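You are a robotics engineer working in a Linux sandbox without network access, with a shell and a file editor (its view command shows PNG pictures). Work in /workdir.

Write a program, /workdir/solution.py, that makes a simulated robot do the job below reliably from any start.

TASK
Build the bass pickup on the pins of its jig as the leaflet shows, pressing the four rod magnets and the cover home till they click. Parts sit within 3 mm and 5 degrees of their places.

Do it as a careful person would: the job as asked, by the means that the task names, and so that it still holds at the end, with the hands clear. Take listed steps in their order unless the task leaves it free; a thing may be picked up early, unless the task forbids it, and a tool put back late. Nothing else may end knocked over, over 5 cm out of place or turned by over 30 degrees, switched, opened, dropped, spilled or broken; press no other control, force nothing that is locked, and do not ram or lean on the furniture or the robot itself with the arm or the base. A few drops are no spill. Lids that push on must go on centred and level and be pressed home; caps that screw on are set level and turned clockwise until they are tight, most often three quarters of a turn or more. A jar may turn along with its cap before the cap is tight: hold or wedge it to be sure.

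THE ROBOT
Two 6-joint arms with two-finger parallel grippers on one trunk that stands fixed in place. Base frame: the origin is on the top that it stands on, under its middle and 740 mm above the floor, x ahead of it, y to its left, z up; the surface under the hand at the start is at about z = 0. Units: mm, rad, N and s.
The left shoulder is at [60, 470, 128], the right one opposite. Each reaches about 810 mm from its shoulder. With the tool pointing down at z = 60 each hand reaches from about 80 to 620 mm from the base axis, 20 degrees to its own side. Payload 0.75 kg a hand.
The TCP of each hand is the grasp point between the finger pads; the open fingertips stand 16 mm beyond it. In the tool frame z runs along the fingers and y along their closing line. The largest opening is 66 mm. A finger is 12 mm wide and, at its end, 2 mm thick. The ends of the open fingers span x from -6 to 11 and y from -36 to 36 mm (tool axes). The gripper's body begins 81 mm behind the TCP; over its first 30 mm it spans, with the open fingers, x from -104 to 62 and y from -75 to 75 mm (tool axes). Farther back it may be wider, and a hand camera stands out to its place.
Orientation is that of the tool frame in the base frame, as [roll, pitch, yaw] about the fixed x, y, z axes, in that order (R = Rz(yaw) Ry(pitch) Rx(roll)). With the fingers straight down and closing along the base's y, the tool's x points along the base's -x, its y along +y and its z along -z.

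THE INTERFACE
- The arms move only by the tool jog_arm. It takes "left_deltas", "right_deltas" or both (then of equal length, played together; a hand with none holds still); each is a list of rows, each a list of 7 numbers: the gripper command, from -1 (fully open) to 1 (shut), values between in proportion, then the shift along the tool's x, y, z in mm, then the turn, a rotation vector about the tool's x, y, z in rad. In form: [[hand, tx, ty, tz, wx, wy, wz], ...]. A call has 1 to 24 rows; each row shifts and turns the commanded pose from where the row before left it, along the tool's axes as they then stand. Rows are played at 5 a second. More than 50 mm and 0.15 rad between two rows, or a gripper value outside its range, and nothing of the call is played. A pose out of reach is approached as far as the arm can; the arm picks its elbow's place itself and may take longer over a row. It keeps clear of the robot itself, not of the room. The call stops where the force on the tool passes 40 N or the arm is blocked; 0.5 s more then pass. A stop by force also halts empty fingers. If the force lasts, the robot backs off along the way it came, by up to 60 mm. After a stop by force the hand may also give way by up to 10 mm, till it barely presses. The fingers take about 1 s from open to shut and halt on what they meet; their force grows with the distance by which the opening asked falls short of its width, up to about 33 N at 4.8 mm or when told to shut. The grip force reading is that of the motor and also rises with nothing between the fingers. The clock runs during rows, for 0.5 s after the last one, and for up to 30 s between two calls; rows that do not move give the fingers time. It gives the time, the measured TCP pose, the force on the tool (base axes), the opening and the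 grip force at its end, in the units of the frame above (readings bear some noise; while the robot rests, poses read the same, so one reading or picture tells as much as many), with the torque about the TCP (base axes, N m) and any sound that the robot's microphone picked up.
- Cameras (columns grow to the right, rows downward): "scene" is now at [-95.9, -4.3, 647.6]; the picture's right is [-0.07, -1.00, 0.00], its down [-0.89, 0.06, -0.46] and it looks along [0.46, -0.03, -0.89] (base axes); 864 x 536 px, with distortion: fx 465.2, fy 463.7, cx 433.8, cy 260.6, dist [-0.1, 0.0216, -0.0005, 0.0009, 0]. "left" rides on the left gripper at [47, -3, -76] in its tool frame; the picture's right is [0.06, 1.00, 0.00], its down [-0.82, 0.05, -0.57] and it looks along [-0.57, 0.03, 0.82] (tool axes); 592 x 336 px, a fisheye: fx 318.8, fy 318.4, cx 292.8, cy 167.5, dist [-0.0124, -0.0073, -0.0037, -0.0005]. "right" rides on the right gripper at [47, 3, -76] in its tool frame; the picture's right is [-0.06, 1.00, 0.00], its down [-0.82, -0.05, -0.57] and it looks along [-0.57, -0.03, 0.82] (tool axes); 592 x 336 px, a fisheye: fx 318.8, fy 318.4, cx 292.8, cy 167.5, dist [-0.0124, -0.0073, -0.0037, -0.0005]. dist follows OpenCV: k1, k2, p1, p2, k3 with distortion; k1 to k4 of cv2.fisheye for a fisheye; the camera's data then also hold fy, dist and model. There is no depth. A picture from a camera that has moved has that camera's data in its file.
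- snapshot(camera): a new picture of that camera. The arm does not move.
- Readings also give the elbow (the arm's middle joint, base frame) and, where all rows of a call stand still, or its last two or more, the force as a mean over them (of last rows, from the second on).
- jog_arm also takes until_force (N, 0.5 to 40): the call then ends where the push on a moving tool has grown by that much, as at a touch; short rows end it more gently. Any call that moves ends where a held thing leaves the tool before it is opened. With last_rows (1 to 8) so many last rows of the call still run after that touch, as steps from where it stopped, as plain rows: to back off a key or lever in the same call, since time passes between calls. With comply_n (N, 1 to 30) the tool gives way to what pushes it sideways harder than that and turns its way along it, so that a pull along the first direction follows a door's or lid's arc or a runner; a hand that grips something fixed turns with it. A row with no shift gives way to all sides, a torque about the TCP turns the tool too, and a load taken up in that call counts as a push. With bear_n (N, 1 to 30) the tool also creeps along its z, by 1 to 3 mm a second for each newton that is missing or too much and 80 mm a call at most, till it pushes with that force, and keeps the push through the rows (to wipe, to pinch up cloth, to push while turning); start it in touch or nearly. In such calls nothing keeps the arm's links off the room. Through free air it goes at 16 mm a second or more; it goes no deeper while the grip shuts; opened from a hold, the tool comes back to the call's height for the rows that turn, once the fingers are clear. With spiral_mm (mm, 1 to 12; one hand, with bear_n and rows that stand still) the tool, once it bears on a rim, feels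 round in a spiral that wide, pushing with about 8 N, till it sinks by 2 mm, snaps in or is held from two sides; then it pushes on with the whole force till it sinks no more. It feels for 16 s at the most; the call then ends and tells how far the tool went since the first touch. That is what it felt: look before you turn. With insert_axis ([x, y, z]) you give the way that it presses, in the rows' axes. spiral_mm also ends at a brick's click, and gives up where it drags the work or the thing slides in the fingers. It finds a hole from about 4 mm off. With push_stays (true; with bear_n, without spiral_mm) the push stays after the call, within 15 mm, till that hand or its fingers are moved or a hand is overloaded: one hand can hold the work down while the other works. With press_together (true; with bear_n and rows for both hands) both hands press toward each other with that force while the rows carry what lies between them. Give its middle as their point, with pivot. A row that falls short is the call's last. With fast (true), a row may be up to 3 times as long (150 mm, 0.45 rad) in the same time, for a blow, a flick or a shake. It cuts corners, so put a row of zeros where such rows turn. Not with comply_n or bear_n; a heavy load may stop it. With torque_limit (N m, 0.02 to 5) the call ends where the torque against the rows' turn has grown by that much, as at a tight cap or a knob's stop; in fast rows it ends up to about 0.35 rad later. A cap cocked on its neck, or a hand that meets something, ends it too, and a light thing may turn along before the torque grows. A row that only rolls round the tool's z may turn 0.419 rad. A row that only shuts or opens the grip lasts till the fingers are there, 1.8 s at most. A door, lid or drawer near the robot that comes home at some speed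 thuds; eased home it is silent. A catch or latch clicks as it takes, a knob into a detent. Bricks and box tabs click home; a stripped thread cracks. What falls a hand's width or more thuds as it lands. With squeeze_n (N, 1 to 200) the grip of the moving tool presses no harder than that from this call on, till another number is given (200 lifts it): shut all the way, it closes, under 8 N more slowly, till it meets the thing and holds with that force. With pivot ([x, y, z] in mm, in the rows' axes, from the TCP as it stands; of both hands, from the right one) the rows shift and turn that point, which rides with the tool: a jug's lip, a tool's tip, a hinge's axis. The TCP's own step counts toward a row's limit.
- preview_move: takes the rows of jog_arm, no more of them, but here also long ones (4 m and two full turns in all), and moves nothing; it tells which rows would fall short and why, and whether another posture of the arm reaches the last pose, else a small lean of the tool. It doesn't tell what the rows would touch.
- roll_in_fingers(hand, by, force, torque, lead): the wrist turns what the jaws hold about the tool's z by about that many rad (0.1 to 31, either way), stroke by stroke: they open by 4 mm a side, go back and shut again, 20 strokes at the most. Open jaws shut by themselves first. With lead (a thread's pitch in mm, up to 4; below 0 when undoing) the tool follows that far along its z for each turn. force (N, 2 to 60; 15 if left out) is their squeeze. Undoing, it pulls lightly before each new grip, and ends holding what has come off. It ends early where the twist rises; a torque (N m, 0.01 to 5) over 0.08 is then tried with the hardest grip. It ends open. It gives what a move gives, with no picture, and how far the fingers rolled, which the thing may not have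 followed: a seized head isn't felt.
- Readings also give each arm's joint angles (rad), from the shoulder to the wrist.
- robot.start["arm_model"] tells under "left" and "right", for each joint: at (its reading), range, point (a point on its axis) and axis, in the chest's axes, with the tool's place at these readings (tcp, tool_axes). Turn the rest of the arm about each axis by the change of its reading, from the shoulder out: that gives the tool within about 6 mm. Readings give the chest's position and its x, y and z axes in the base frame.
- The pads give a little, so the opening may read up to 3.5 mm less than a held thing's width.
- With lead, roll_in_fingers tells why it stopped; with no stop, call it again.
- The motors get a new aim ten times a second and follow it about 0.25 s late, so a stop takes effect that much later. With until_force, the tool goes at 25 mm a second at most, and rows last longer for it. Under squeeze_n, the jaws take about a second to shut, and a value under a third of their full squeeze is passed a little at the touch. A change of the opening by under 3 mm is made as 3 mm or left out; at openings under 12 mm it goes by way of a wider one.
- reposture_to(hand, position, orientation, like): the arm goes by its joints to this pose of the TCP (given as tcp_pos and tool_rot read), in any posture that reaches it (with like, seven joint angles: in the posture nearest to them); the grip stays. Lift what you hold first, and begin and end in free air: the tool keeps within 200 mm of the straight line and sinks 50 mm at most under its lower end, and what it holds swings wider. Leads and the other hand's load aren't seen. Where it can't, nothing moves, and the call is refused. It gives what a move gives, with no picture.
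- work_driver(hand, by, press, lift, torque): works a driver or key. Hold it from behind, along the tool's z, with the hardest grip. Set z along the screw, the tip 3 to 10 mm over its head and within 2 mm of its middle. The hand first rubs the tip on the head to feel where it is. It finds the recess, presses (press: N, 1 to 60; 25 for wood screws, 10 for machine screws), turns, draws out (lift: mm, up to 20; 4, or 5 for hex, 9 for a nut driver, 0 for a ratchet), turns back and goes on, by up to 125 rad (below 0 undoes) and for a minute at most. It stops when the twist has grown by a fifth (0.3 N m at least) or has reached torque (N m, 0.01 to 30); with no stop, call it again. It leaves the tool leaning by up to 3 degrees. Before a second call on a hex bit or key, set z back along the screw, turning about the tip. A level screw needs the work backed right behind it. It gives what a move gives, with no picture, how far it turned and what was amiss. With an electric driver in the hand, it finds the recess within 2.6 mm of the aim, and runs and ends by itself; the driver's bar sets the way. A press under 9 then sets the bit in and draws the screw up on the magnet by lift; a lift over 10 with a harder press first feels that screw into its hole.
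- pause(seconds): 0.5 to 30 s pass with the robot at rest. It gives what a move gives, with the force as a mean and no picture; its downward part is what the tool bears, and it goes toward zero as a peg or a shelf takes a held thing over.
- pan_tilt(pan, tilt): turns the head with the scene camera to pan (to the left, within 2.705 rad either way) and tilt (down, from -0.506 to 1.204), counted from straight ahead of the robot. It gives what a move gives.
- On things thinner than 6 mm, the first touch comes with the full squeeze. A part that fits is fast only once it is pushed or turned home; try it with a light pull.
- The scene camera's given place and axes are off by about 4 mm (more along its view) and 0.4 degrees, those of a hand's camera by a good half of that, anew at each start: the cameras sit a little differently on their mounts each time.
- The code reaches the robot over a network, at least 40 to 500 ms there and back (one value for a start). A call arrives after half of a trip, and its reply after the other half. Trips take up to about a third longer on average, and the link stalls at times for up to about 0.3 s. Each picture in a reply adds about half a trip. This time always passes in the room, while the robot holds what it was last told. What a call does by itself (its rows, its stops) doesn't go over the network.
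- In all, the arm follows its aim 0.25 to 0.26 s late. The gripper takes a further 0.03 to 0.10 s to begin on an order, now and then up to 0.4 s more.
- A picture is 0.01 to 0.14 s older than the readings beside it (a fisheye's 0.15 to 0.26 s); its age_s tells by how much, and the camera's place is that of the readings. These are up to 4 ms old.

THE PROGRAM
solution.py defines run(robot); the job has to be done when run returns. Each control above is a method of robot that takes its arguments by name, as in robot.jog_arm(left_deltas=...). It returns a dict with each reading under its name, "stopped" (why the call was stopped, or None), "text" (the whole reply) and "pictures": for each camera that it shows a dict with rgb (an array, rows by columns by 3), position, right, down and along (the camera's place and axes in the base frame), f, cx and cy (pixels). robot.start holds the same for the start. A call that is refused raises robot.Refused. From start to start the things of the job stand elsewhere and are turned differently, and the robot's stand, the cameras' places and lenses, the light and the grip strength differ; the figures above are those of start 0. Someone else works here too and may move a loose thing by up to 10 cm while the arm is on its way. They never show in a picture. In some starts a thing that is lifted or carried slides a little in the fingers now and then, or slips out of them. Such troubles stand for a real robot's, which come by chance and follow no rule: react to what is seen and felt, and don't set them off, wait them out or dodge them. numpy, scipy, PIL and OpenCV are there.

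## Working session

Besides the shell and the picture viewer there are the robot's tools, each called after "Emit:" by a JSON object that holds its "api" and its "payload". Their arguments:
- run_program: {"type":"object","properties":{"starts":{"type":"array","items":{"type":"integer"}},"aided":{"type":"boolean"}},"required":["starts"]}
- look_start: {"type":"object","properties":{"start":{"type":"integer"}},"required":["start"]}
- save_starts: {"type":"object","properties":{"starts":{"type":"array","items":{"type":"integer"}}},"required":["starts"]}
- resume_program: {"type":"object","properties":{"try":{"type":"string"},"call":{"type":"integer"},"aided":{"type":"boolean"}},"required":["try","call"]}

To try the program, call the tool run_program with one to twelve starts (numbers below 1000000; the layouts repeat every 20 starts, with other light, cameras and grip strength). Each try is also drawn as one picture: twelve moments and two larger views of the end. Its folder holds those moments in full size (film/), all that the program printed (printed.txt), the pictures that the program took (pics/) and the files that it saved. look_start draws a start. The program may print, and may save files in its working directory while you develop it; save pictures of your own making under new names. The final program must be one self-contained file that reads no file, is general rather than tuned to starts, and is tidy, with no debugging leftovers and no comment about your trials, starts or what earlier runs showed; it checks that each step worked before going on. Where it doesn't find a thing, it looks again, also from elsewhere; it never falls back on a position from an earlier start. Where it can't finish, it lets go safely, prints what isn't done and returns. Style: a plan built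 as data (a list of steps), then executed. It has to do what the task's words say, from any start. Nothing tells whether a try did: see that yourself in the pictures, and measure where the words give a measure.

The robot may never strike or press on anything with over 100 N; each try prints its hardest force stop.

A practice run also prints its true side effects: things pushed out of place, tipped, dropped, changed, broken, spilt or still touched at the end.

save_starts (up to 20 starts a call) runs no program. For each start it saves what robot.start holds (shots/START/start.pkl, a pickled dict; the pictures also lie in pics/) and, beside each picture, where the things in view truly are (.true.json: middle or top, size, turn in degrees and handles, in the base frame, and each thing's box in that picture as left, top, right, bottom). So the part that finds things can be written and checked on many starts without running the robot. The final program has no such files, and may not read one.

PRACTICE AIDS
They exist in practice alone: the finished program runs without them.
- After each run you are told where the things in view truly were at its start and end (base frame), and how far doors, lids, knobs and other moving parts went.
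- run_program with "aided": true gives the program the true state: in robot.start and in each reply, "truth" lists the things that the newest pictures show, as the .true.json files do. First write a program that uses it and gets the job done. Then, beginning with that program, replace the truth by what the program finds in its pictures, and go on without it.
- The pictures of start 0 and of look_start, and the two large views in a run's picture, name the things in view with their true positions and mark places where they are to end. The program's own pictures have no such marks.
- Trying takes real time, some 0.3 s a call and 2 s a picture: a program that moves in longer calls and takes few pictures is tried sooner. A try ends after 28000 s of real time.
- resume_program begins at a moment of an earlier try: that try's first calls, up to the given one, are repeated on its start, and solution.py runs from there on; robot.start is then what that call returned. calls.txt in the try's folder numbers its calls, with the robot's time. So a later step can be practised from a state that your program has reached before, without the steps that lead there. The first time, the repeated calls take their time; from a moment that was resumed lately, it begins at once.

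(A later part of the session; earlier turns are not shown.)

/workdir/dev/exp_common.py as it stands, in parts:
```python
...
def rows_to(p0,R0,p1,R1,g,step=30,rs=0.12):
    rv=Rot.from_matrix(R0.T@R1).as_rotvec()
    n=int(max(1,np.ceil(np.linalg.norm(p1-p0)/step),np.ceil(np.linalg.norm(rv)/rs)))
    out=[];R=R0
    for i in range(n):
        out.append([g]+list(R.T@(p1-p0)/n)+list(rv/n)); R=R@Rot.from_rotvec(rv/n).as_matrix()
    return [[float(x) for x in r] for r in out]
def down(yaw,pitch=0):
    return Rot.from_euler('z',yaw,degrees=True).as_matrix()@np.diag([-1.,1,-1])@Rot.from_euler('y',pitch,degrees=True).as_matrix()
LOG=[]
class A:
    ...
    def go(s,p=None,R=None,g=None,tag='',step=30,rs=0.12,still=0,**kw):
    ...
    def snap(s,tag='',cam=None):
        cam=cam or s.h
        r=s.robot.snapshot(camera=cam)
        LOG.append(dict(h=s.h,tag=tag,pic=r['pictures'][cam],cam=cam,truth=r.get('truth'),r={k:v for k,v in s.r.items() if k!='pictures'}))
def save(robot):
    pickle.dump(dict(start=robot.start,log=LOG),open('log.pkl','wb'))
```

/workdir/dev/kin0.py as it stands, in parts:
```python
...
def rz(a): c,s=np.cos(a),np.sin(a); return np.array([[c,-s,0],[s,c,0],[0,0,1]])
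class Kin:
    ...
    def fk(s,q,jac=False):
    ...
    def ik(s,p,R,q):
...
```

```bash
cd /workdir/dev; python3 -c "import matplotlib; print(matplotlib.__version__)"; cat > an1.py <<'EOF'
import pickle,numpy as np,sys
from kin0 import *
np.set_printoptions(precision=1,suppress=True,linewidth=200)
d=pickle.load(open(sys.argv[1]+'/log.pkl','rb'))
k=Kin(d['start']['arm_model']['right'])
prev=None
for n,e in enumerate(d['log']):
    r=e['r'];q=np.array(r['right_joint angles'])[[0,1,3,4,5,6]]
    p=np.array(r['right_tcp_pos']);R=Rot.from_euler('xyz',r['right_tool_rot']).as_matrix()
    qm=k.ik(p,R,q);qc=k.ik(e['p'],e['R'],q)
    if n==0:q0=qc
    if n<33 or n>96: print(e['tag'],'cmd',e['p']-[350,-80,120],'err',p-e['p'],'qc',(qc-q0)*1e3,'qm-qc',(qm-qc)*1e3,np.array(r['right_ft_force']))
EOF
python3 an1.py ../runs/004_start0
```

```text
go cmd [0. 0. 0.] err [-0.7  0.1  8.9] qc [0. 0. 0. 0. 0. 0.] qm-qc [  1.2 -11.3 -11.5   0.1  15.9  -0.4] [-0.6  0.1  2.2]
s0 cmd [1. 0. 0.] err [-0.4  1.1  6.4] qc [-1.6  2.2 -3.6 -0.   1.4 -1.6] qm-qc [  1.4  -6.5 -10.9   1.6  10.3  -0.4] [1.8 3.7 2.9]
s0 cmd [2. 0. 0.] err [-1.3  1.   6.1] qc [-3.3  4.4 -7.3 -0.   2.9 -3.3] qm-qc [ 2.7 -8.6 -6.4  1.6  8.   0.9] [-3.1 -4.   0.2]
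s0 cmd [3. 0. 0.] err [-1.3  0.1  6. ] qc [ -4.9   6.7 -11.   -0.    4.3  -4.9] qm-qc [  1.6 -11.3  -1.7   1.6   5.9  -0.2] [-4.3 -4.4 -0.5]
s0 cmd [4. 0. 0.] err [-1.5 -0.2  5.8] qc [ -6.6   8.9 -14.6  -0.    5.7  -6.6] qm-qc [  1.6 -12.5   1.    1.6   4.4  -0.3] [-3.2 -2.5  1.2]
s0 cmd [5. 0. 0.] err [-1.8 -0.6  5.8] qc [ -8.2  11.2 -18.4  -0.    7.2  -8.2] qm-qc [  1.6 -14.4   4.1   1.6   3.2  -0.3] [-4.9 -4.9 -1.7]
s0 cmd [6. 0. 0.] err [-1.7 -1.   2.9] qc [ -9.8  13.4 -22.1  -0.    8.7  -9.8] qm-qc [  0.6 -10.6   7.7   2.2   0.1  -1.3] [-7.5 -8.5 -2.5]
s0 cmd [7. 0. 0.] err [-2.5 -0.8  3. ] qc [-11.5  15.7 -25.8  -0.   10.2 -11.4] qm-qc [  2.2 -11.9   9.5   2.2  -0.5   0.3] [-6.5 -7.3 -1.9]
s0 cmd [8. 0. 0.] err [-2.3 -0.8  3.3] qc [-13.1  18.  -29.6  -0.   11.7 -13.1] qm-qc [  2.  -13.7  11.5   1.8  -3.4   0.1] [-5.9 -7.7 -1.9]
s0 cmd [7. 0. 0.] err [-1.1 -0.7  3.3] qc [-11.5  15.7 -25.8  -0.   10.2 -11.4] qm-qc [  0.2 -10.7   6.5   1.8  -1.5  -1.7] [-5.3 -6.1 -1.8]
s0 cmd [6. 0. 0.] err [-0.1 -0.7  3.2] qc [ -9.8  13.4 -22.1  -0.    8.7  -9.8] qm-qc [-1.4 -8.4  3.   1.8 -0.3 -3.3] [-3.2 -3.1  1.2]
s0 cmd [5. 0. 0.] err [ 0.9 -0.6  3.1] qc [ -8.2  11.2 -18.4  -0.    7.2  -8.2] qm-qc [-2.9 -5.7 -1.   1.8  1.1 -4.8] [-0.7 -1.9  1.5]
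s0 cmd [4. 0. 0.] err [ 1.8 -0.6  2.9] qc [ -6.6   8.9 -14.6  -0.    5.7  -6.6] qm-qc [-4.4 -3.6 -3.8  1.8  1.8 -4.1] [1.8 2.2 3.2]
s0 cmd [3. 0. 0.] err [ 1.9 -1.5  1. ] qc [ -4.9   6.7 -11.   -0.    4.3  -4.9] qm-qc [-6.  -0.8 -2.   2.6  2.8 -5.8] [2.3 2.2 3.1]
s0 cmd [2. 0. 0.] err [ 2.4 -1.1  0.9] qc [-3.3  4.4 -7.3 -0.   2.9 -3.3] qm-qc [-6.3  1.5 -5.6  2.6  4.  -6.1] [ 0.7 -0.5  1.4]
s0 cmd [1. 0. 0.] err [ 2.3 -0.9  0.1] qc [-1.6  2.2 -3.6 -0.   1.4 -1.6] qm-qc [-5.7  4.1 -7.1  2.1  5.3 -6.4] [4.3 5.2 1.7]
s0 cmd [0. 0. 0.] err [ 2.1 -0.9 -1.9] qc [-0. -0.  0. -0. -0. -0.] qm-qc [-5.8  6.3 -3.9  3.1  1.9 -6.7] [3.8 5.4 2.8]
s0 cmd [-1.  0.  0.] err [ 1.8  0.1 -2. ] qc [ 1.7 -2.2  3.6  0.  -1.4  1.7] qm-qc [-4.1  8.6 -7.4  3.1  3.1 -5. ] [2.7 2.8 1.8]
s0 cmd [-2.  0.  0.] err [ 2.6  0.1 -2.1] qc [ 3.3 -4.4  7.2  0.  -2.8  3.3] qm-qc [ -5.4  10.4 -10.    3.1   3.9  -6.3] [3.2 3.3 1.3]
s0 cmd [-3.  0.  0.] err [ 2.2  0.2 -3.1] qc [ 5.  -6.6 10.8  0.  -4.2  5. ] qm-qc [-4.2 11.6 -8.6  1.9  2.8 -6.1] [4.3 5.1 2.2]
s0 cmd [-4.  0.  0.] err [ 2.5 -0.5 -4.6] qc [ 6.6 -8.7 14.3  0.  -5.6  6.6] qm-qc [-5.7 13.2 -6.1  2.3  1.5 -6.5] [4.7 5.4 2. ]
s0 cmd [-5.  0.  0.] err [ 2.3 -0.1 -5.1] qc [  8.3 -10.9  17.9   0.   -7.    8.3] qm-qc [ -4.8  16.9 -10.4   2.1   5.8  -6.8] [5.1 6.7 1.7]
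s0 cmd [-6.  0.  0.] err [ 1.8  0.1 -6.3] qc [ 10.  -13.1  21.4   0.   -8.3  10. ] qm-qc [-3.6 18.8 -9.4  1.8  5.1 -5.6] [5.2 7.6 1.5]
s0 cmd [-7.  0.  0.] err [ 2.2  0.2 -6.4] qc [ 11.7 -15.2  24.9   0.   -9.7  11.6] qm-qc [ -4.2  20.  -11.    1.8   5.5  -6.1] [6.4 8.  1.9]
s0 cmd [-8.  0.  0.] err [ 1.5  0.2 -7.9] qc [ 13.3 -17.3  28.4   0.  -11.   13.3] qm-qc [-3.2 21.5 -8.4  2.3  4.1 -5.3] [6.8 8.2 1.7]
s0 cmd [-7.  0.  0.] err [ 0.4  0.2 -7.9] qc [ 11.7 -15.2  24.9   0.   -9.7  11.6] qm-qc [-1.4 19.2 -4.6  2.3  2.6 -3.4] [4.6 5.4 1.1]
s0 cmd [-6.  0.  0.] err [-0.7  0.1 -8.2] qc [ 10.  -13.1  21.4   0.   -8.3  10. ] qm-qc [ 0.4 16.7  0.5  2.3  0.1 -1.7] [6.3 9.  2. ]
s0 cmd [-5.  0.  0.] err [-1.7  0.  -8.2] qc [  8.3 -10.9  17.9   0.   -7.    8.3] qm-qc [ 1.9 14.3  4.5  2.3 -1.5 -0.2] [4.4 6.7 1.3]
s0 cmd [-4.  0.  0.] err [-2.7 -0.1 -8.1] qc [ 6.6 -8.7 14.3  0.  -5.6  6.6] qm-qc [ 3.5 11.8  8.2  2.3 -2.8  1.4] [-0.3 -0.5 -1.6]
s0 cmd [-3.  0.  0.] err [-2.7 -0.2 -7.7] qc [ 5.  -6.6 10.8  0.  -4.2  5. ] qm-qc [ 2.9 10.   9.8  3.4 -4.1 -1.4] [-3.4 -3.5 -2.9]
s0 cmd [-2.  0.  0.] err [-3.5 -0.1 -7.4] qc [ 3.3 -4.4  7.2  0.  -2.8  3.3] qm-qc [ 4.6  7.9 12.2  2.6 -5.   2.5] [-3.  -3.3 -3.4]
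s0 cmd [-1.  0.  0.] err [-3.  -0.2 -6.4] qc [ 1.7 -2.2  3.6  0.  -1.4  1.7] qm-qc [ 3.4  4.8 13.9  3.4 -8.   1.1] [-4.  -4.4 -3.1]
s0 cmd [0. 0. 0.] err [-2.9  0.2 -4.1] qc [ 0. -0.  0. -0.  0.  0.] qm-qc [ 3.6  2.  10.6  3.5 -5.6  1.4] [-4.3 -5.8 -4.5]
out cmd [ 0.9 -1.   4.8] err [-1.5 -0.2 -5.5] qc [ -2.8  -3.6 -10.3  -0.   13.9  -2.8] qm-qc [ 0.7  6.5  8.   3.9 -4.6 -1.5] [-4.  -4.1 -3.2]
back cmd [0. 0. 0.] err [ 0.2 -0.4 -0.7] qc [ 0.  0. -0. -0.  0.  0.] qm-qc [-2.7  3.7 -3.7  4.7  5.5 -5.1] [1.7 3.6 1.3]
out cmd [-1.8  1.2  4.5] err [ 1.2 -1.7 -5.1] qc [  4.6  -2.9 -10.3   0.   13.2   4.6] qm-qc [-5.6  5.7  7.8  3.5 -6.4 -5.6] [ 0.2  0.6 -1.8]
back cmd [0. 0. 0.] err [-0.3 -0.1 -0.7] qc [-0.  0. -0.  0.  0. -0.] qm-qc [-0.9  2.6 -1.9  3.1  3.6 -0.8] [3.3 4.5 1.8]
out cmd [ 5.5 -4.1 -7.3] err [-0.6  0.5  1.7] qc [-14.    4.8  16.8  -0.  -21.6 -14. ] qm-qc [-0.7 -1.4 -3.6  5.4  4.5 -3.2] [3.  5.5 2.6]
back cmd [0. 0. 0.] err [ 0.  -2.7 -5.5] qc [ 0.  0. -0.  0.  0.  0.] qm-qc [-4.9  2.8 14.1  3.9 -7.  -5. ] [-2.7 -4.8 -3.1]
out cmd [  0.7 -39.8  -3.7] err [ 0.3 -0.3 -9.2] qc [ -53.5 -105.7  182.    -0.   -76.3  -53.5] qm-qc [-2.6 23.4 -5.1  3.9  5.2 -5.2] [7.2 8.6 1.1]
back cmd [0. 0. 0.] err [ 0.8 -3.8  3.5] qc [ 0. -0.  0. -0. -0.  0.] qm-qc [ -7.5 -17.4  16.7   3.6  -7.3  -7.5] [-5.6 -9.4 -3. ]
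out cmd [-4.  -2.4 -1.8] err [ 1.4 -1.6  1.4] qc [  3.8 -14.7  30.    0.  -15.3   3.8] qm-qc [-6.1 -1.7 -1.8  4.2  4.7 -7.4] [3.6 4.7 2.6]
back cmd [0. 0. 0.] err [-1.1 -1.6  4.9] qc [-0.  0.  0.  0.  0. -0.] qm-qc [ -1.6 -16.    9.6   3.6  -1.7  -1.8] [-7.2 -7.9 -1.9]
out cmd [ 7.3 18.5 -2.3] err [-0.3 -2.8  3.7] qc [  10.2   75.  -117.6    0.    42.5   10.3] qm-qc [ -3.7 -16.6  15.6   2.3  -5.6  -5.6] [ -6.8 -10.3  -2.9]
back cmd [0. 0. 0.] err [-2.8 -0.7 -9.7] qc [ 0. -0.  0. -0.  0.  0.] qm-qc [ 2.3 17.9  3.5  3.6  5.6 -0.1] [ 7.7 10.9  0.7]
out cmd [ 8.8 -4.3  2.3] err [ -3.4  -2.2 -10.4] qc [-19.6   5.8 -17.1  -0.   11.3 -19.6] qm-qc [ 0.7  9.5 19.5  4.7 -5.6 -1.8] [-1.2 -1.3 -4. ]
back cmd [0. 0. 0.] err [ 1.8 -3.  -9.4] qc [-0.  0. -0.  0.  0. -0.] qm-qc [-7.3 15.5  6.4  1.6 -2.4 -7.3] [6.9 7.8 0.5]
out cmd [  1.6 -12.5 -15.5] err [ -2.3  -0.8 -11.6] qc [-18.3 -21.4  87.8  -0.  -66.4 -18.4] qm-qc [ 1.7 19.8  7.4  2.8 -2.9 -0.7] [6.9 9.2 0.3]
back cmd [0. 0. 0.] err [-1.  -3.4 -5.9] qc [ 0. -0.  0.  0. -0.  0.] qm-qc [ -4.1  -1.2  22.    3.9 -10.9  -5.4] [-3.3 -4.1 -2.9]
out cmd [ -8.1   3.9 -17.9] err [-0.3 -2.   1.3] qc [ 18.2   6.5  49.9   0.  -56.4  18.2] qm-qc [-3.1 -9.  10.6  3.  -3.9 -3.4] [3.2 3.9 2.9]
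back cmd [0. 0. 0.] err [-5.2 -0.7 -5.3] qc [-0. -0.  0.  0. -0. -0.] qm-qc [ 6.2 -2.8 22.6  4.  -9.9  3.8] [-3.5 -3.8 -3.2]
out cmd [-2.6  9.   3.6] err [-1.2 -1.3  2.9] qc [ 15.2  19.3 -43.8   0.   24.5  15.2] qm-qc [ -1.  -14.1  13.5   3.4  -7.4  -1.1] [-5.8 -9.7 -2.7]
back cmd [0. 0. 0.] err [-2.7  2.5 -2.7] qc [-0. -0. -0.  0.  0. -0.] qm-qc [ 6.3  6.3 -1.2  3.1 -0.8  4.1] [3.4 5.2 1.7]
out cmd [ 2.4 -4.3 -0.9] err [-2.2  2.3 -5.6] qc [-9.2 -7.  14.4 -0.  -7.4 -9.2] qm-qc [ 4.6 12.3 -1.1  4.5 -2.1  2.2] [5.1 6.8 2.4]
back cmd [0. 0. 0.] err [-1.1 -1.1 -6.5] qc [ 0. -0.  0. -0. -0.  0.] qm-qc [-1.4  5.1 13.6  4.5 -9.7 -1.8] [-1.8 -3.  -2.4]
out cmd [ 24.2 -20.4  24.5] err [ -2.5   0.8 -11.5] qc [-65.1 -15.  -57.9  -0.   72.9 -65. ] qm-qc [ 3.1 19.2  7.4  4.4 -2.4  0.9] [ 1.3  2.5 -2.9]
back cmd [0. 0. 0.] err [ 0.9 -0.1 -1.5] qc [-0. -0.  0.  0. -0. -0.] qm-qc [-2.9  5.8 -4.4  3.1  2.9 -2.9] [4.2 5.3 2.7]
out cmd [8.5 4.9 1.7] err [-2.3 -0.9  3.4] qc [ -7.9  33.3 -60.7  -0.   27.4  -7.8] qm-qc [  1.1 -16.2  15.4   3.6  -7.2  -1. ] [-8.  -8.8 -3.2]
back cmd [0. 0. 0.] err [ 1.5 -1.5 -8.2] qc [ 0.  0. -0. -0.  0.  0.] qm-qc [-5.8 17.7 -1.3  3.6  2.1 -7.1] [6.5 8.3 0.4]
out cmd [19.2 25.8 23.7] err [-1.7 -1.2  0.6] qc [   0.   124.6 -289.4   -0.   164.7    0.1] qm-qc [ -0.1 -16.8  27.    3.5 -18.3  -0.8] [ -6.7 -11.4  -2. ]
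back cmd [0. 0. 0.] err [ -1.3  -0.6 -13.1] qc [ 0.  0. -0.  0.  0.  0.] qm-qc [-0.5 22.7  7.1  4.8 -4.3 -1. ] [ 6.6 10.8  0.8]
out cmd [ 28.9   7.8 -26.5] err [-4.1 -2.3  2.2] qc [-36.3 107.7 -91.8  -0.  -15.9 -36.3] qm-qc [  2.1 -18.   23.5   3.4  -4.8  -0.1] [-7.1 -8.6 -0.5]
back cmd [0. 0. 0.] err [  1.5  -0.1 -12.9] qc [ 0.  0. -0.  0.  0.  0.] qm-qc [-4.1 25.   2.5  3.7 -9.  -4.3] [ 7.   9.3 -0.3]
out cmd [ 17.5 -34.4  10.5] err [  0.2   3.6 -11.4] qc [-73.6 -63.8  67.5  -0.   -3.6 -73.6] qm-qc [ 3.1 29.6 -8.5  3.7 -3.9  0.8] [ 7.3  9.5 -0.5]
back cmd [0. 0. 0.] err [ 0.9 -2.9  3.5] qc [ 0. -0.  0. -0. -0.  0.] qm-qc [ -6.5 -14.6  12.1   3.6  -5.5  -6.7] [-5.5 -9.5 -2.1]
out cmd [ 11.9  19.3 -32.9] err [ 0.9 -3.8  5.7] qc [  3.9 107.7 -70.1   0.  -37.6   3.8] qm-qc [ -7.3 -15.4   7.2   3.8   6.5  -7.5] [-5.5 -6.8  0.2]
back cmd [0. 0. 0.] err [  1.1   1.1 -12. ] qc [ 0.  0.  0. -0. -0.  0.] qm-qc [-2.2 26.4 -3.   4.3 -5.8 -2.7] [ 8.3  9.4 -0.8]
out cmd [-1.  -2.7  4.1] err [  0.6   2.1 -12.4] qc [ -1.7 -12.7   7.1  -0.    5.6  -1.7] qm-qc [-0.2 28.3 -4.7  4.3 -6.  -0.6] [ 6.1  9.7 -0.8]
back cmd [0. 0. 0.] err [-0.5 -0.6 -8.2] qc [ 0. -0.  0.  0. -0.  0.] qm-qc [-1.7 15.3  2.6  4.3 -0.2 -2.1] [ 1.2  1.7 -0.4]
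out cmd [-30.6  20.3 -15.9] err [-0.7  1.8 -1.3] qc [ 75.5   8.7  39.7   0.  -48.5  75.5] qm-qc [ 1.9  8.  -8.9  3.5  5.   0.6] [4.1 5.7 1.7]
back cmd [0. 0. 0.] err [ -3.3  -0.5 -12. ] qc [ 0.  0. -0. -0.  0.  0.] qm-qc [ 3.4 15.4 15.5  3.6 -8.8  1. ] [-1.8 -2.3 -3.9]
out cmd [ 2.5  1.2 -4.2] err [-3.6 -0.7 -5.6] qc [-2.6 11.6 -5.1 -0.  -6.6 -2.6] qm-qc [ 3.9  3.2 13.9  2.9 -4.2  1.7] [-4.4 -5.  -2.6]
back cmd [0. 0. 0.] err [-1.1  0.4 -9.4] qc [ 0.  0.  0.  0.  0. -0.] qm-qc [ 0.5 15.1  6.9  4.5 -8.  -2. ] [-0.3 -0.3 -2.7]
out cmd [0.4 5.6 8.3] err [-0.5 -1.1 -4.5] qc [  6.1  13.5 -50.   -0.   36.5   6.2] qm-qc [ -1.7   0.8  13.6   3.1 -10.2  -3.8] [-2.8 -6.7 -3.2]
back cmd [0. 0. 0.] err [-1.6  2.4 -5.8] qc [ 0.  0. -0. -0.  0.  0.] qm-qc [ 4.  14.5 -4.2  4.  -0.4  1.7] [5.  6.7 1.5]
out cmd [ 31.1 -22.5 -11.3] err [-2.6  1.4 -0.7] qc [-78.7  14.6  14.1  -0.  -28.6 -78.7] qm-qc [ 4.5 -1.2  4.4  3.4 -2.5  2.3] [1.7 3.4 1.8]
back cmd [0. 0. 0.] err [  0.5  -2.4 -10.1] qc [ 0.  0. -0. -0.  0. -0.] qm-qc [-5.3 14.1 11.   3.7 -6.7 -5.6] [-1.4 -2.9 -4.6]
out cmd [4.2 0.2 9.1] err [-1.5 -1.2 -8.4] qc [ -6.7   5.3 -39.1  -0.   33.9  -6.6] qm-qc [-0.8  7.9 15.2  4.4 -9.  -4.1] [-2.8 -4.3 -2.7]
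back cmd [0. 0. 0.] err [ 0.4 -1.3 -7.5] qc [-0. -0.  0.  0. -0. -0.] qm-qc [-3.6 13.3  3.5  3.3 -1.1 -4.8] [6.4 8.  1.9]
out cmd [ -9.6  -5.7 -16.6] err [  0.2  -3.1 -10.8] qc [  9.  -25.1  97.4   0.  -72.3   9. ] qm-qc [-5.6 18.1  7.8  3.3 -1.6 -6.1] [ 7.9 10.8  0.3]
back cmd [0. 0. 0.] err [-2.2 -1.2 -0.1] qc [-0.  0. -0.  0.  0. -0.] qm-qc [ 0.6 -9.5 16.   3.8 -8.1 -1.6] [-6.3 -6.3 -3.2]
out cmd [-4.2  2.   1.9] err [ 1.  -1.9 -0.4] qc [ 9.4 -4.1  0.4  0.   3.7  9.4] qm-qc [-5.5 -4.7  9.1  3.8 -6.  -7.7] [-5.1 -8.3 -2.2]
back cmd [0. 0. 0.] err [-2.2  0.   1.7] qc [-0.  0. -0.  0.  0. -0.] qm-qc [ 2.1 -7.1  5.9  3.8 -0.5 -0.1] [-5.  -6.9 -1.6]
wait cmd [0. 0. 0.] err [-1.7  0.1  2. ] qc [ 0.  0. -0.  0.  0. -0.] qm-qc [ 0.9 -7.1  4.8  5.  -1.1 -1.5] [-3.  -3.7 -0.3]
wait cmd [0. 0. 0.] err [-1.2 -0.2  2.3] qc [ 0.  0.  0. -0.  0. -0.] qm-qc [-0.3 -7.   3.8  5.  -0.  -2.7] [-2.4 -3.3 -0.9]
wait cmd [0. 0. 0.] err [-1.  -0.2  2.3] qc [ 0.  0.  0. -0.  0. -0.] qm-qc [-0.6 -6.6  3.   5.   0.3 -3. ] [-2.  -3.2 -0.2]
wait cmd [0. 0. 0.] err [-0.7 -0.2  2.3] qc [-0. -0.  0.  0. -0. -0.] qm-qc [-1.1 -5.9  1.9  5.   0.7 -3.5] [-2.5 -3.1  0. ]Traceback (most recent call last):
  File "<string>", line 1, in <module>
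    import matplotlib; print(matplotlib.__version__)
    ^^^^^^^^^^^^^^^^^
ModuleNotFoundError: No module named 'matplotlib'
```

```bash
cd /workdir/dev; cat > plot.py <<'EOF'
import cv2,numpy as np
COL=[(200,0,0),(0,0,220),(0,150,0),(0,150,200),(180,0,180),(120,120,0),(0,0,0)]
def panel(series,title='',w=560,h=300):
    im=np.full((h,w,3),255,np.uint8)
    xs=np.concatenate([np.asarray(s[0],float) for s in series]);ys=np.concatenate([np.asarray(s[1],float) for s in series])
    x0,x1,y0,y1=xs.min(),xs.max()+1e-9,ys.min(),ys.max()+1e-9
    f=lambda x,y:(int(40+(x-x0)/(x1-x0)*(w-50)),int(h-20-(y-y0)/(y1-y0)*(h-40)))
    def ticks(a,b):
        s=10**np.floor(np.log10((b-a)/3));s*=[1,2,5][int(np.searchsorted([8,16],(b-a)/s))]
        return np.arange(np.ceil(a/s)*s,b,s)
    for t in ticks(y0,y1):
        cv2.line(im,f(x0,t),f(x1,t),(220,220,220));cv2.putText(im,'%g'%round(t,4),(2,f(x0,t)[1]+4),0,0.35,(0,0,0))
    for t in ticks(x0,x1):
        cv2.line(im,f(t,y0),f(t,y1),(220,220,220));cv2.putText(im,'%g'%round(t,4),(f(t,y0)[0]-8,h-5),0,0.35,(0,0,0))
    for k,s in enumerate(series):
        p=[f(x,y) for x,y in zip(s[0],s[1])]
        if len(s)<3:
            for a,b in zip(p,p[1:]):cv2.line(im,a,b,COL[k%7],1,cv2.LINE_AA)
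        for a in p:cv2.circle(im,a,2,COL[k%7],-1)
    cv2.putText(im,title,(45,14),0,0.45,(0,0,0))
    return im
def grid(ims,n,path=None):
    h=max(i.shape[0] for i in ims);w=max(i.shape[1] for i in ims)
    ims=[cv2.copyMakeBorder(i,0,h-i.shape[0],0,w-i.shape[1],cv2.BORDER_CONSTANT) for i in ims]
    ims=list(ims)+[np.zeros_like(ims[0])]*(-len(ims)%n)
    g=np.vstack([np.hstack(ims[i:i+n]) for i in range(0,len(ims),n)])
    if path:cv2.imwrite(path,g)
    return g
EOF
cat exp_common.py kin0.py > ../solution.py; cat >> ../solution.py <<'EOF'
def run(robot):
    a=A(robot,'right');k=Kin(robot.start['arm_model']['right'])
    P=np.array([350,-80,90.])
    a.go(P,down(0),tag='go',still=3)
    q0=k.ik(P,down(0),k.at)
    for j,amp in enumerate([12,36,30,14,18,12]):
        n=12
        for s in list(range(1,n+1))+list(range(n-1,-n-1,-1))+list(range(-n+1,1)):
            q=q0.copy();q[j]+=s/n*amp*1e-3
            a.go(*k.fk(q),tag='j%d'%j)
    D=np.array([5,22,16,5,7,5])*1e-3
    rng=np.random.default_rng(0)
    for mode,(hi,lo,n,hold) in enumerate([(1.5,0.4,12,1),(2.0,0.5,20,1),(1.4,0.5,10,2)]):
      for i in range(8):
        d=rng.normal(size=3);d*=30/np.linalg.norm(d)
        a.go(P+d,down(0),tag='out')
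        a.go(P,down(0),tag='back')
        rows=[];p,R=a.p,a.R
        for m,s in enumerate(list(np.linspace(hi,lo,n))+[0]):
            p1,R1=k.fk(q0+D*s*(-1)**m)
            rows+=rows_to(p,R,p1,R1,-1,50,0.15)+[[-1,0,0,0,0,0,0]]*(hold-1);p,R=p1,R1
        r=robot.jog_arm(right_deltas=rows)
        LOG.append(dict(h='right',tag='dith%d'%mode,p=P,R=down(0),r=r))
    save(robot)
EOF
```

```text
(no output)
```

Emit:
{"api": "run_program", "payload": {"starts": [0], "aided": true}}

```text
start 0: the program crashed; ended at 266 s after 316 calls; force stops 0; side effects: none; picture: runs/005_start0/film.png
truly, at the start (base frame, mm): long bobbin plate middle [326.0, 187.0, 17.0], turned -94.0 degrees; copper coil middle [407.0, 69.0, 6.0], turned -7.0 degrees; short bobbin plate middle [406.0, 181.0, 17.0], turned -94.0 degrees; rod magnet middle [297.0, 49.0, 5.0], turned 12.0 degrees; rod magnet middle [460.0, -171.0, 5.0], turned -114.0 degrees; rod magnet middle [459.0, -259.0, 5.0], turned -48.0 degrees; rod magnet middle [516.0, -124.0, 5.0], turned -24.0 degrees; oval pickup cover middle [184.0, 5.0, 8.0], turned -115.0 degrees; ribbed parts board middle [366.0, 184.0, 8.0], turned -94.0 degrees; magnet rack middle [430.0, -279.0, 7.0], turned -51.0 degrees; leaflet middle [657.0, -37.0, 133.0], turned -95.0 degrees
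truly, at the end (base frame, mm): long bobbin plate middle [326.0, 187.0, 17.0], turned -94.0 degrees; copper coil middle [407.0, 69.0, 6.0], turned -7.0 degrees; short bobbin plate middle [406.0, 181.0, 17.0], turned -94.0 degrees; rod magnet middle [297.0, 49.0, 5.0], turned 12.0 degrees; rod magnet middle [460.0, -171.0, 5.0], turned -114.0 degrees; rod magnet middle [459.0, -259.0, 5.0], turned -48.0 degrees; rod magnet middle [516.0, -124.0, 5.0], turned -24.0 degrees; oval pickup cover middle [184.0, 5.0, 8.0], turned -115.0 degrees; magnet rack middle [430.0, -279.0, 7.0], turned -51.0 degrees; ribbed parts board middle [366.0, 184.0, 8.0], turned -94.0 degrees; leaflet middle [657.0, -37.0, 133.0], turned -95.0 degrees
Traceback (most recent call last):
  File "solution.py", line 81, in run
    r=robot.jog_arm(right_deltas=rows)
Refused: the rows must be a list of 1 to 24 entries
```

```bash
cd /workdir; sed -i 's/(2.0,0.5,20,1)/(1.6,0.4,20,1)/; s/^def run(robot):/def run(robot):\n    try: run_(robot)\n    finally: save(robot)\ndef run_(robot):/' solution.py; sed -i 's/rows+=rows_to(p,R,p1,R1,-1,50,0.15)/rows+=rows_to(p,R,p1,R1,-1,149,0.45)/; s/r=robot.jog_arm(right_deltas=rows)$/r=robot.jog_arm(right_deltas=rows,fast=max(np.linalg.norm(x[1:4]) for x in rows)>50 or max(np.linalg.norm(x[4:]) for x in rows)>0.15)/' solution.py; sed -i 's/fast=max(\(.*\)>0.15)/fast=bool(max(\1>0.15))/' solution.py; tail -12 solution.py
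```

```text
    for mode,(hi,lo,n,hold) in enumerate([(1.5,0.4,12,1),(1.6,0.4,20,1),(1.4,0.5,10,2)]):
      for i in range(8):
        d=rng.normal(size=3);d*=30/np.linalg.norm(d)
        a.go(P+d,down(0),tag='out')
        a.go(P,down(0),tag='back')
        rows=[];p,R=a.p,a.R
        for m,s in enumerate(list(np.linspace(hi,lo,n))+[0]):
            p1,R1=k.fk(q0+D*s*(-1)**m)
            rows+=rows_to(p,R,p1,R1,-1,149,0.45)+[[-1,0,0,0,0,0,0]]*(hold-1);p,R=p1,R1
        r=robot.jog_arm(right_deltas=rows,fast=bool(max(np.linalg.norm(x[1:4]) for x in rows)>50 or max(np.linalg.norm(x[4:]) for x in rows)>0.15))
        LOG.append(dict(h='right',tag='dith%d'%mode,p=P,R=down(0),r=r))
    save(robot)
```

Emit:
{"api": "run_program", "payload": {"starts": [0], "aided": true}}

```text
start 0: the program ran to its end; ended at 371 s after 361 calls; force stops 0; side effects: none; picture: runs/006_start0/film.png
truly, at the start (base frame, mm): long bobbin plate middle [326.0, 187.0, 17.0], turned -94.0 degrees; copper coil middle [407.0, 69.0, 6.0], turned -7.0 degrees; short bobbin plate middle [406.0, 181.0, 17.0], turned -94.0 degrees; rod magnet middle [297.0, 49.0, 5.0], turned 12.0 degrees; rod magnet middle [460.0, -171.0, 5.0], turned -114.0 degrees; rod magnet middle [459.0, -259.0, 5.0], turned -48.0 degrees; rod magnet middle [516.0, -124.0, 5.0], turned -24.0 degrees; oval pickup cover middle [184.0, 5.0, 8.0], turned -115.0 degrees; ribbed parts board middle [366.0, 184.0, 8.0], turned -94.0 degrees; magnet rack middle [430.0, -279.0, 7.0], turned -51.0 degrees; leaflet middle [657.0, -37.0, 133.0], turned -95.0 degrees
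truly, at the end (base frame, mm): long bobbin plate middle [326.0, 187.0, 17.0], turned -94.0 degrees; copper coil middle [407.0, 69.0, 6.0], turned -7.0 degrees; short bobbin plate middle [406.0, 181.0, 17.0], turned -94.0 degrees; rod magnet middle [297.0, 49.0, 5.0], turned 12.0 degrees; rod magnet middle [460.0, -171.0, 5.0], turned -114.0 degrees; rod magnet middle [459.0, -259.0, 5.0], turned -48.0 degrees; rod magnet middle [516.0, -124.0, 5.0], turned -24.0 degrees; oval pickup cover middle [184.0, 5.0, 8.0], turned -115.0 degrees; magnet rack middle [430.0, -279.0, 7.0], turned -51.0 degrees; ribbed parts board middle [366.0, 184.0, 8.0], turned -94.0 degrees; leaflet middle [657.0, -37.0, 133.0], turned -95.0 degrees
```

```bash
cd /workdir/dev; cat > an2.py <<'EOF'
import pickle,numpy as np,sys
from kin0 import *
from plot import *
np.set_printoptions(precision=1,suppress=True,linewidth=200)
d=pickle.load(open(sys.argv[1]+'/log.pkl','rb'))
k=Kin(d['start']['arm_model']['right'])
T=[];C=[];M=[];F=[];Q=[]
for n,e in enumerate(d['log']):
    r=e['r'];q=np.array(r['right_joint angles'])[[0,1,3,4,5,6]]
    p=np.array(r['right_tcp_pos']);R=Rot.from_euler('xyz',r['right_tool_rot']).as_matrix()
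    qm=k.ik(p,R,q);qc=k.ik(e['p'],e['R'],q)
    if n==0:q0=qc
    T.append(e['tag']);C.append((qc-q0)*1e3);M.append((qm-q0)*1e3);Q.append((q-q0)*1e3)
    F.append(k.fk(qm,True)[2].T@np.r_[r['right_ft_force'],np.array(r['right_wrist_torque'])*1e3]*1e-3)
    if e['tag'].startswith('dith'): print(e['tag'],p-e['p'],M[-1],'before',M[-2])
T=np.array(T);C=np.array(C);M=np.array(M);F=np.array(F);Q=np.array(Q)
ims=[panel([(C[T=='j%d'%j,j],M[T=='j%d'%j,j]),(C[T=='j%d'%j,j],Q[T=='j%d'%j,j],0)],'joint %d meas vs cmd'%j,460,260) for j in range(6)]
ims+=[panel([(C[:,j]-M[:,j],F[:,j],0)],'joint %d torque vs cmd-meas'%j,460,260) for j in range(6)]
grid(ims,3,'../v/a.png')
EOF
python3 an2.py ../runs/006_start0
```

```text
dith0 [ 0.8 -1.7 -4.5] [-5.3  8.3  1.6  4.8  0.5 -3. ] before [ -8.    3.5 -13.    2.6   9.5  -5. ]
dith0 [-2.6 -1.7 -7.1] [ 0.8  7.3 12.3  3.4 -4.   0.3] before [-0.4 -8.3  5.6  4.7  1.6  0.1]
dith0 [ 1.   0.5 -7.7] [-2.5 20.  -7.   3.8  0.5 -3.1] before [ -5.1  38.8 -14.9   4.5   5.2  -7.1]
dith0 [-0.3 -0.1 -3.7] [-0.7 10.5 -4.8  2.7  5.8 -3. ] before [  7.7 -11.9  12.9   5.1  -4.4   4.8]
dith0 [-0.8 -0.2 -3.6] [-0.4  6.9  0.8  3.8  0.7  0.2] before [  2.1 -11.1   9.5   3.4  -2.9  -0.4]
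dith0 [-1.7 -2.4 -5.2] [-2.4  2.2 14.3  5.7 -5.4 -2.3] before [  5.  -19.   23.    3.  -11.3   3.6]
dith0 [-0.3 -2.2 -6.5] [-4.1  9.   7.4  4.6 -2.3 -3.7] before [ 1.8 31.  -6.9  3.8  2.9  2.2]
dith0 [ 0.3  0.9 -2.7] [-0.2  9.7 -7.   1.9  3.1 -2.2] before [-7.7 10.3 -0.7  5.6  1.5 -7.5]
dith1 [ 0.5 -2.  -4.4] [-4.8  8.9  0.4  3.7  4.3 -5.2] before [ -9.3  25.3  -1.8   2.6  -7.  -10.7]
dith1 [-1.1 -0.9 -5.9] [-0.5  6.1 10.2  3.  -8.4  0.3] before [-1.5 -9.6 10.5  3.5 -5.4 -4. ]
dith1 [ 0.  -1.8 -1.3] [-3.6  1.1  2.7  3.6  3.3 -2.9] before [  0.7 -14.7  11.5   1.4  -5.2   0.9]
dith1 [-0.8 -3.6 -9.2] [-5.  11.1 13.2  4.8 -3.9 -6.8] before [-7.1 29.4 -8.3  1.9  4.8 -6.1]
dith1 [ 0.5 -0.6  1.5] [-2.6 -2.  -1.8  2.6  3.7 -2.8] before [  2.8 -15.6  11.3   3.7   6.3   0.3]
dith1 [ 0.5 -2.  -4. ] [-4.9  6.   3.8  4.   0.1 -4.3] before [-11.1  -3.7  -5.5   6.4   4.4 -11. ]
dith1 [-0.2 -2.9 -5.7] [-5.2  8.5  5.6  5.   2.9 -5. ] before [-8.  25.6 -4.   3.1  2.6 -7.3]
dith1 [ 0.7 -3.4 -5.2] [-6.7  4.2 11.   3.3 -4.5 -8. ] before [-1.1  7.8 -5.4  5.2 10.9 -0.8]
dith2 [-1.3 -4.5 -6.6] [-5.3  0.6 21.8  4.6 -8.3 -4.9] before [-9.8 25.6 -7.9  2.8 10.3 -9.1]
dith2 [ 0.5 -2.2 -5.5] [-4.9 10.9  0.8  3.4  4.  -4.2] before [ -5.3 -16.8  16.6   3.   -2.1  -4.5]
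dith2 [ 0.3 -4.6 -3.3] [-6.9 -2.6 15.8  1.7 -3.7 -5.7] before [-1.1 -9.  -1.4  2.2 12.6 -0. ]
dith2 [ 1.  -3.8 -4.3] [-7.4  3.4  9.2  2.7 -1.1 -7.7] before [-9.2 -2.9 21.8  3.7 -5.4 -6.7]
dith2 [ 0.2 -3.2 -4.1] [-5.6  6.1  3.9  3.3  5.6 -4.9] before [ -9.5 -15.3   3.9   2.8  12.8  -9.6]
dith2 [-0.3 -2.3 -2.5] [-3.1 -0.7  9.8  1.9 -3.2 -2. ] before [-0.   5.9 -2.7  4.   6.6  0.6]
dith2 [ 1.1 -2.5 -0.3] [-6.4 -2.   4.4  3.8  1.1 -5.7] before [ -6.6  32.6 -12.7   3.1   4.4  -5.9]
dith2 [ 0.2 -3.  -4.2] [-5.7  3.7  8.3  4.2 -0.7 -3.2] before [  1.8 -19.3  11.8   4.   -2.8   2.4]
```

View /workdir/v/a.png

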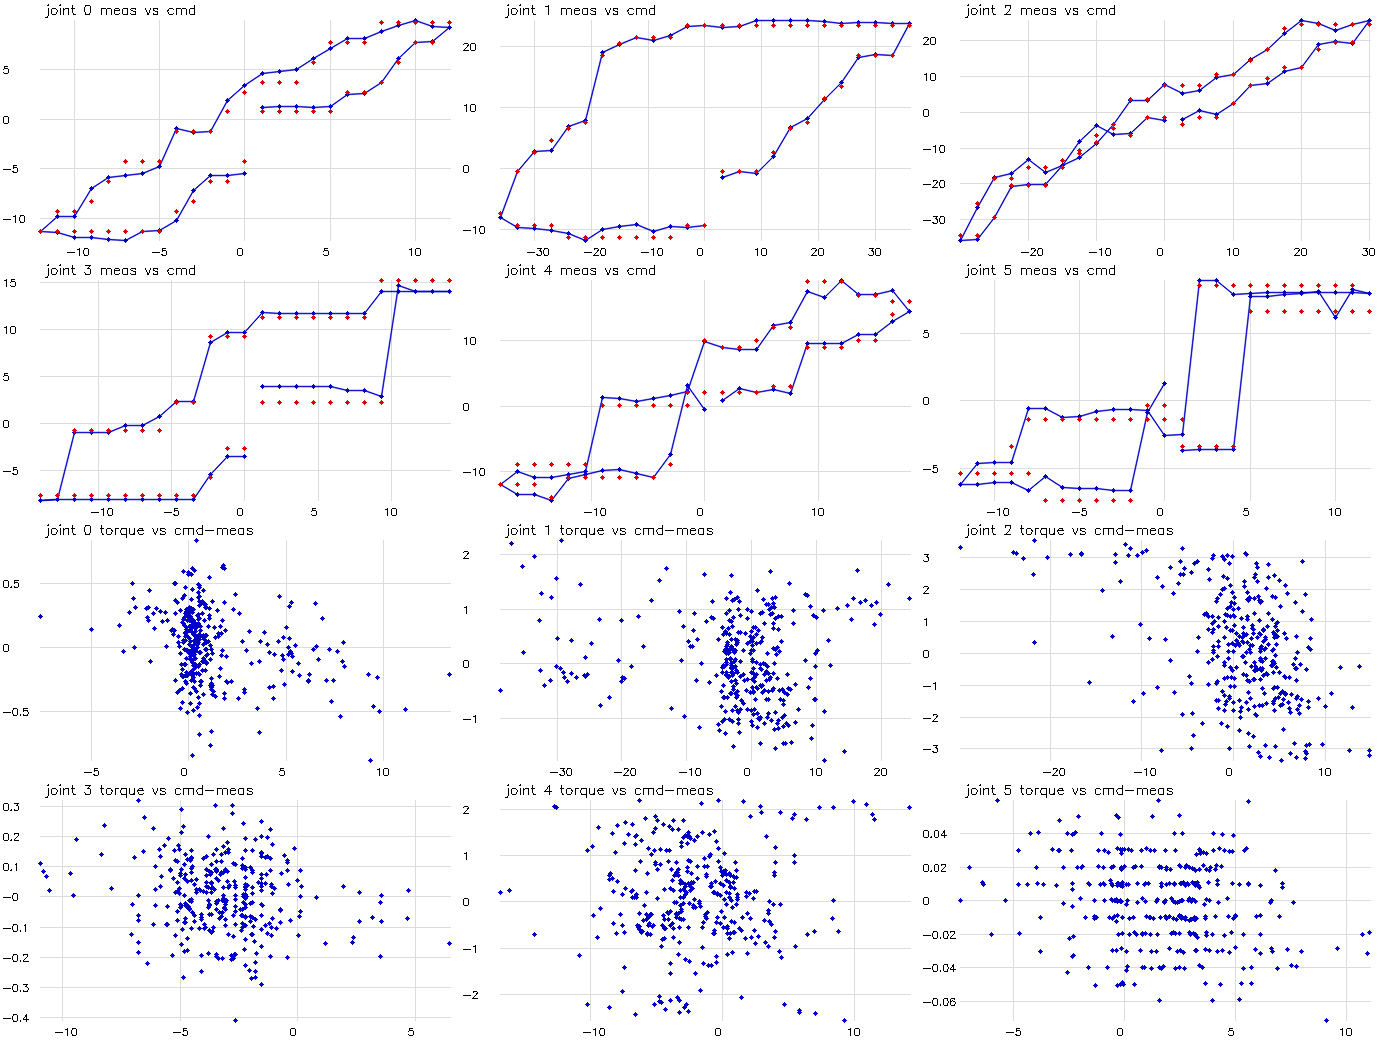

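```bash
cd /workdir/dev; cat exp_common.py kin0.py > ../solution.py; cat >> ../solution.py <<'EOF'
def run(robot):
    try: run_(robot)
    finally: save(robot)
def run_(robot):
    a=A(robot,'right');k=Kin(robot.start['arm_model']['right'])
    P=np.array([350,-80,90.])
    a.go(P,down(0),tag='go',still=3)
    q0=k.ik(P,down(0),k.at)
    for j,amp in enumerate([12,36,20,12,14,12]):
        n=10
        for s in list(range(1,n+1))+list(range(n-1,-n-1,-1))+list(range(-n+1,1)):
            q=q0.copy();q[j]+=s/n*amp*1e-3
            p1,R1=k.fk(q);Rw=R1@rz(0.06)
            rows=rows_to(a.p,a.R,p1,Rw,-1)+rows_to(p1,Rw,p1,R1,-1)
            r=robot.jog_arm(right_deltas=rows);a.p,a.R=p1,R1
            LOG.append(dict(h='right',tag='j%d'%j,p=p1,R=R1,r=r))
EOF
```

```text
(no output)
```

Emit:
{"api": "run_program", "payload": {"starts": [0], "aided": true}}

```text
start 0: the program ran to its end; ended at 238 s after 241 calls; force stops 0; side effects: none; picture: runs/007_start0/film.png
truly, at the start (base frame, mm): long bobbin plate middle [326.0, 187.0, 17.0], turned -94.0 degrees; copper coil middle [407.0, 69.0, 6.0], turned -7.0 degrees; short bobbin plate middle [406.0, 181.0, 17.0], turned -94.0 degrees; rod magnet middle [297.0, 49.0, 5.0], turned 12.0 degrees; rod magnet middle [460.0, -171.0, 5.0], turned -114.0 degrees; rod magnet middle [459.0, -259.0, 5.0], turned -48.0 degrees; rod magnet middle [516.0, -124.0, 5.0], turned -24.0 degrees; oval pickup cover middle [184.0, 5.0, 8.0], turned -115.0 degrees; ribbed parts board middle [366.0, 184.0, 8.0], turned -94.0 degrees; magnet rack middle [430.0, -279.0, 7.0], turned -51.0 degrees; leaflet middle [657.0, -37.0, 133.0], turned -95.0 degrees
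truly, at the end (base frame, mm): long bobbin plate middle [326.0, 187.0, 17.0], turned -94.0 degrees; copper coil middle [407.0, 69.0, 6.0], turned -7.0 degrees; short bobbin plate middle [406.0, 181.0, 17.0], turned -94.0 degrees; rod magnet middle [297.0, 49.0, 5.0], turned 12.0 degrees; rod magnet middle [460.0, -171.0, 5.0], turned -114.0 degrees; rod magnet middle [459.0, -259.0, 5.0], turned -48.0 degrees; rod magnet middle [516.0, -124.0, 5.0], turned -24.0 degrees; oval pickup cover middle [184.0, 5.0, 8.0], turned -115.0 degrees; magnet rack middle [430.0, -279.0, 7.0], turned -51.0 degrees; ribbed parts board middle [366.0, 184.0, 8.0], turned -94.0 degrees; leaflet middle [657.0, -37.0, 133.0], turned -95.0 degrees
```

```bash
cd /workdir/dev; sed -i "s/^ims+=.*/ims+=[panel([(np.arange(len(C)),M[:,j]-C[:,j])],'joint %d meas-cmd'%j,460,260) for j in range(6)]/" an2.py; python3 an2.py $(ls -d ../runs/*start0 | tail -1)
```

```text
(no output)
```

View /workdir/v/a.png

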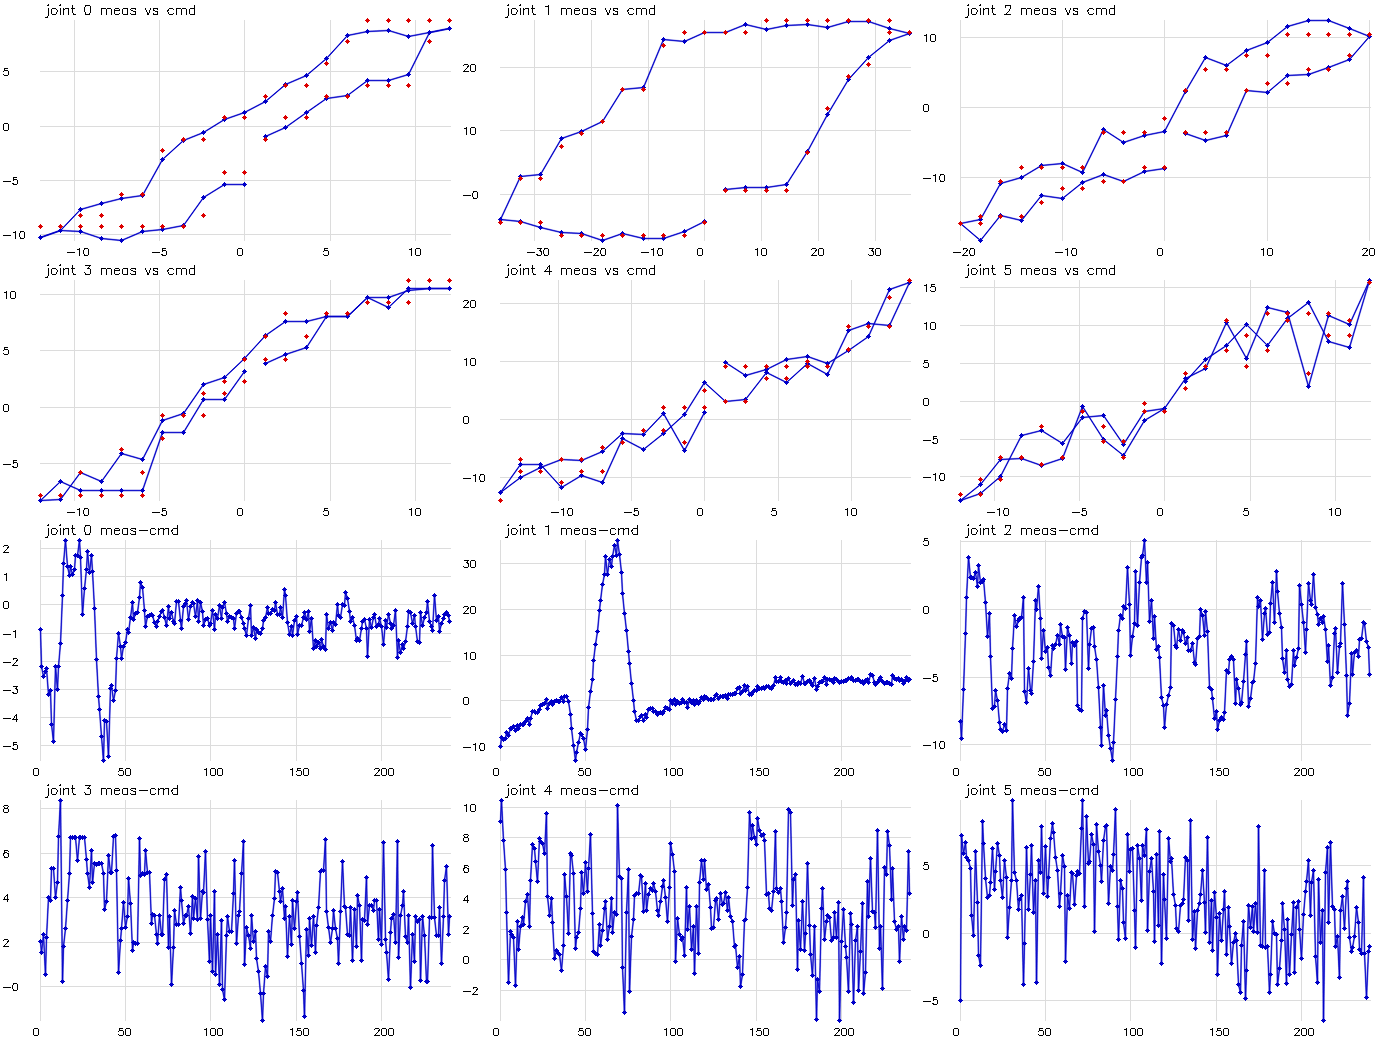

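```bash
cd /workdir/dev; cat exp_common.py kin0.py > ../solution.py; cat >> ../solution.py <<'EOF'
import cv2
def run(robot):
    try: run_(robot)
    finally: save(robot)
def find_jig(p):
    K=np.array([[p['f'],0,p['cx']],[0,p['fy'],p['cy']],[0,0,1]])
    return K
def run_(robot):
    T={t['name']:t for t in robot.start['truth']}
    R=A(robot,'right');L=A(robot,'left')
    jig={0:(376,-64),1:(262,-50),2:(340,80),3:(300,-50)}
    c=robot.start['pictures']['scene']['position']
    J=np.array(jig[{-95.9:0,-96.8:1,-84.0:2,-99.1:3}[round(c[0],1)]],float)
    L.go([200,380,220],down(0));R.go([200,-380,220],down(0));R.snap('scene','scene')
    def views(a,tag,xy,z,vs):
        for yaw,pitch,d in vs:
            Rm=down(yaw,pitch)
            tip=np.r_[xy,z]-Rm@np.array([-0.4*d,0,d])
            tip[2]=max(tip[2],z+18)
            a.go(tip-Rm[:,2]*16,Rm,still=2,tag=tag);a.snap(tag)
    R.go(np.r_[J,200],down(0))
    views(R,'jig',J,30,[(0,0,110),(0,0,60),(0,0,25),(45,0,60),(90,0,60),(90,0,25),(90,-25,50),(90,-40,40),(45,-30,50),(0,-25,50),(0,20,50),(-40,0,50)])
    for name in ['copper coil','oval pickup cover','magnet rack','rod magnet']:
        t=T[name];xy=np.array(t['centre'][:2])
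        R.go([R.p[0],R.p[1],170]);R.go(np.r_[xy,170],down(0))
        y=(t['yaw']-45+90)%180-90+45
        views(R,name,xy,15,[(y,0,60),(y,0,20),(y-90 if y>45 else y+90,0,20),(45,0,25),(45,-25,25)])
    R.go([R.p[0],R.p[1],200]);R.go([200,-380,220],down(0))
    for name in ['long bobbin plate','short bobbin plate']:
        t=T[name];xy=np.array(t['centre'][:2])
        L.go([L.p[0],L.p[1],170]);L.go(np.r_[xy,170],down(0))
        y=t['yaw']
        views(L,name,xy,18,[(y,0,70),(y,0,20),(y+45,0,25),(y+90,0,20),(y+90,20,25),(y+90,-20,25)])
EOF
```

```text
(no output)
```

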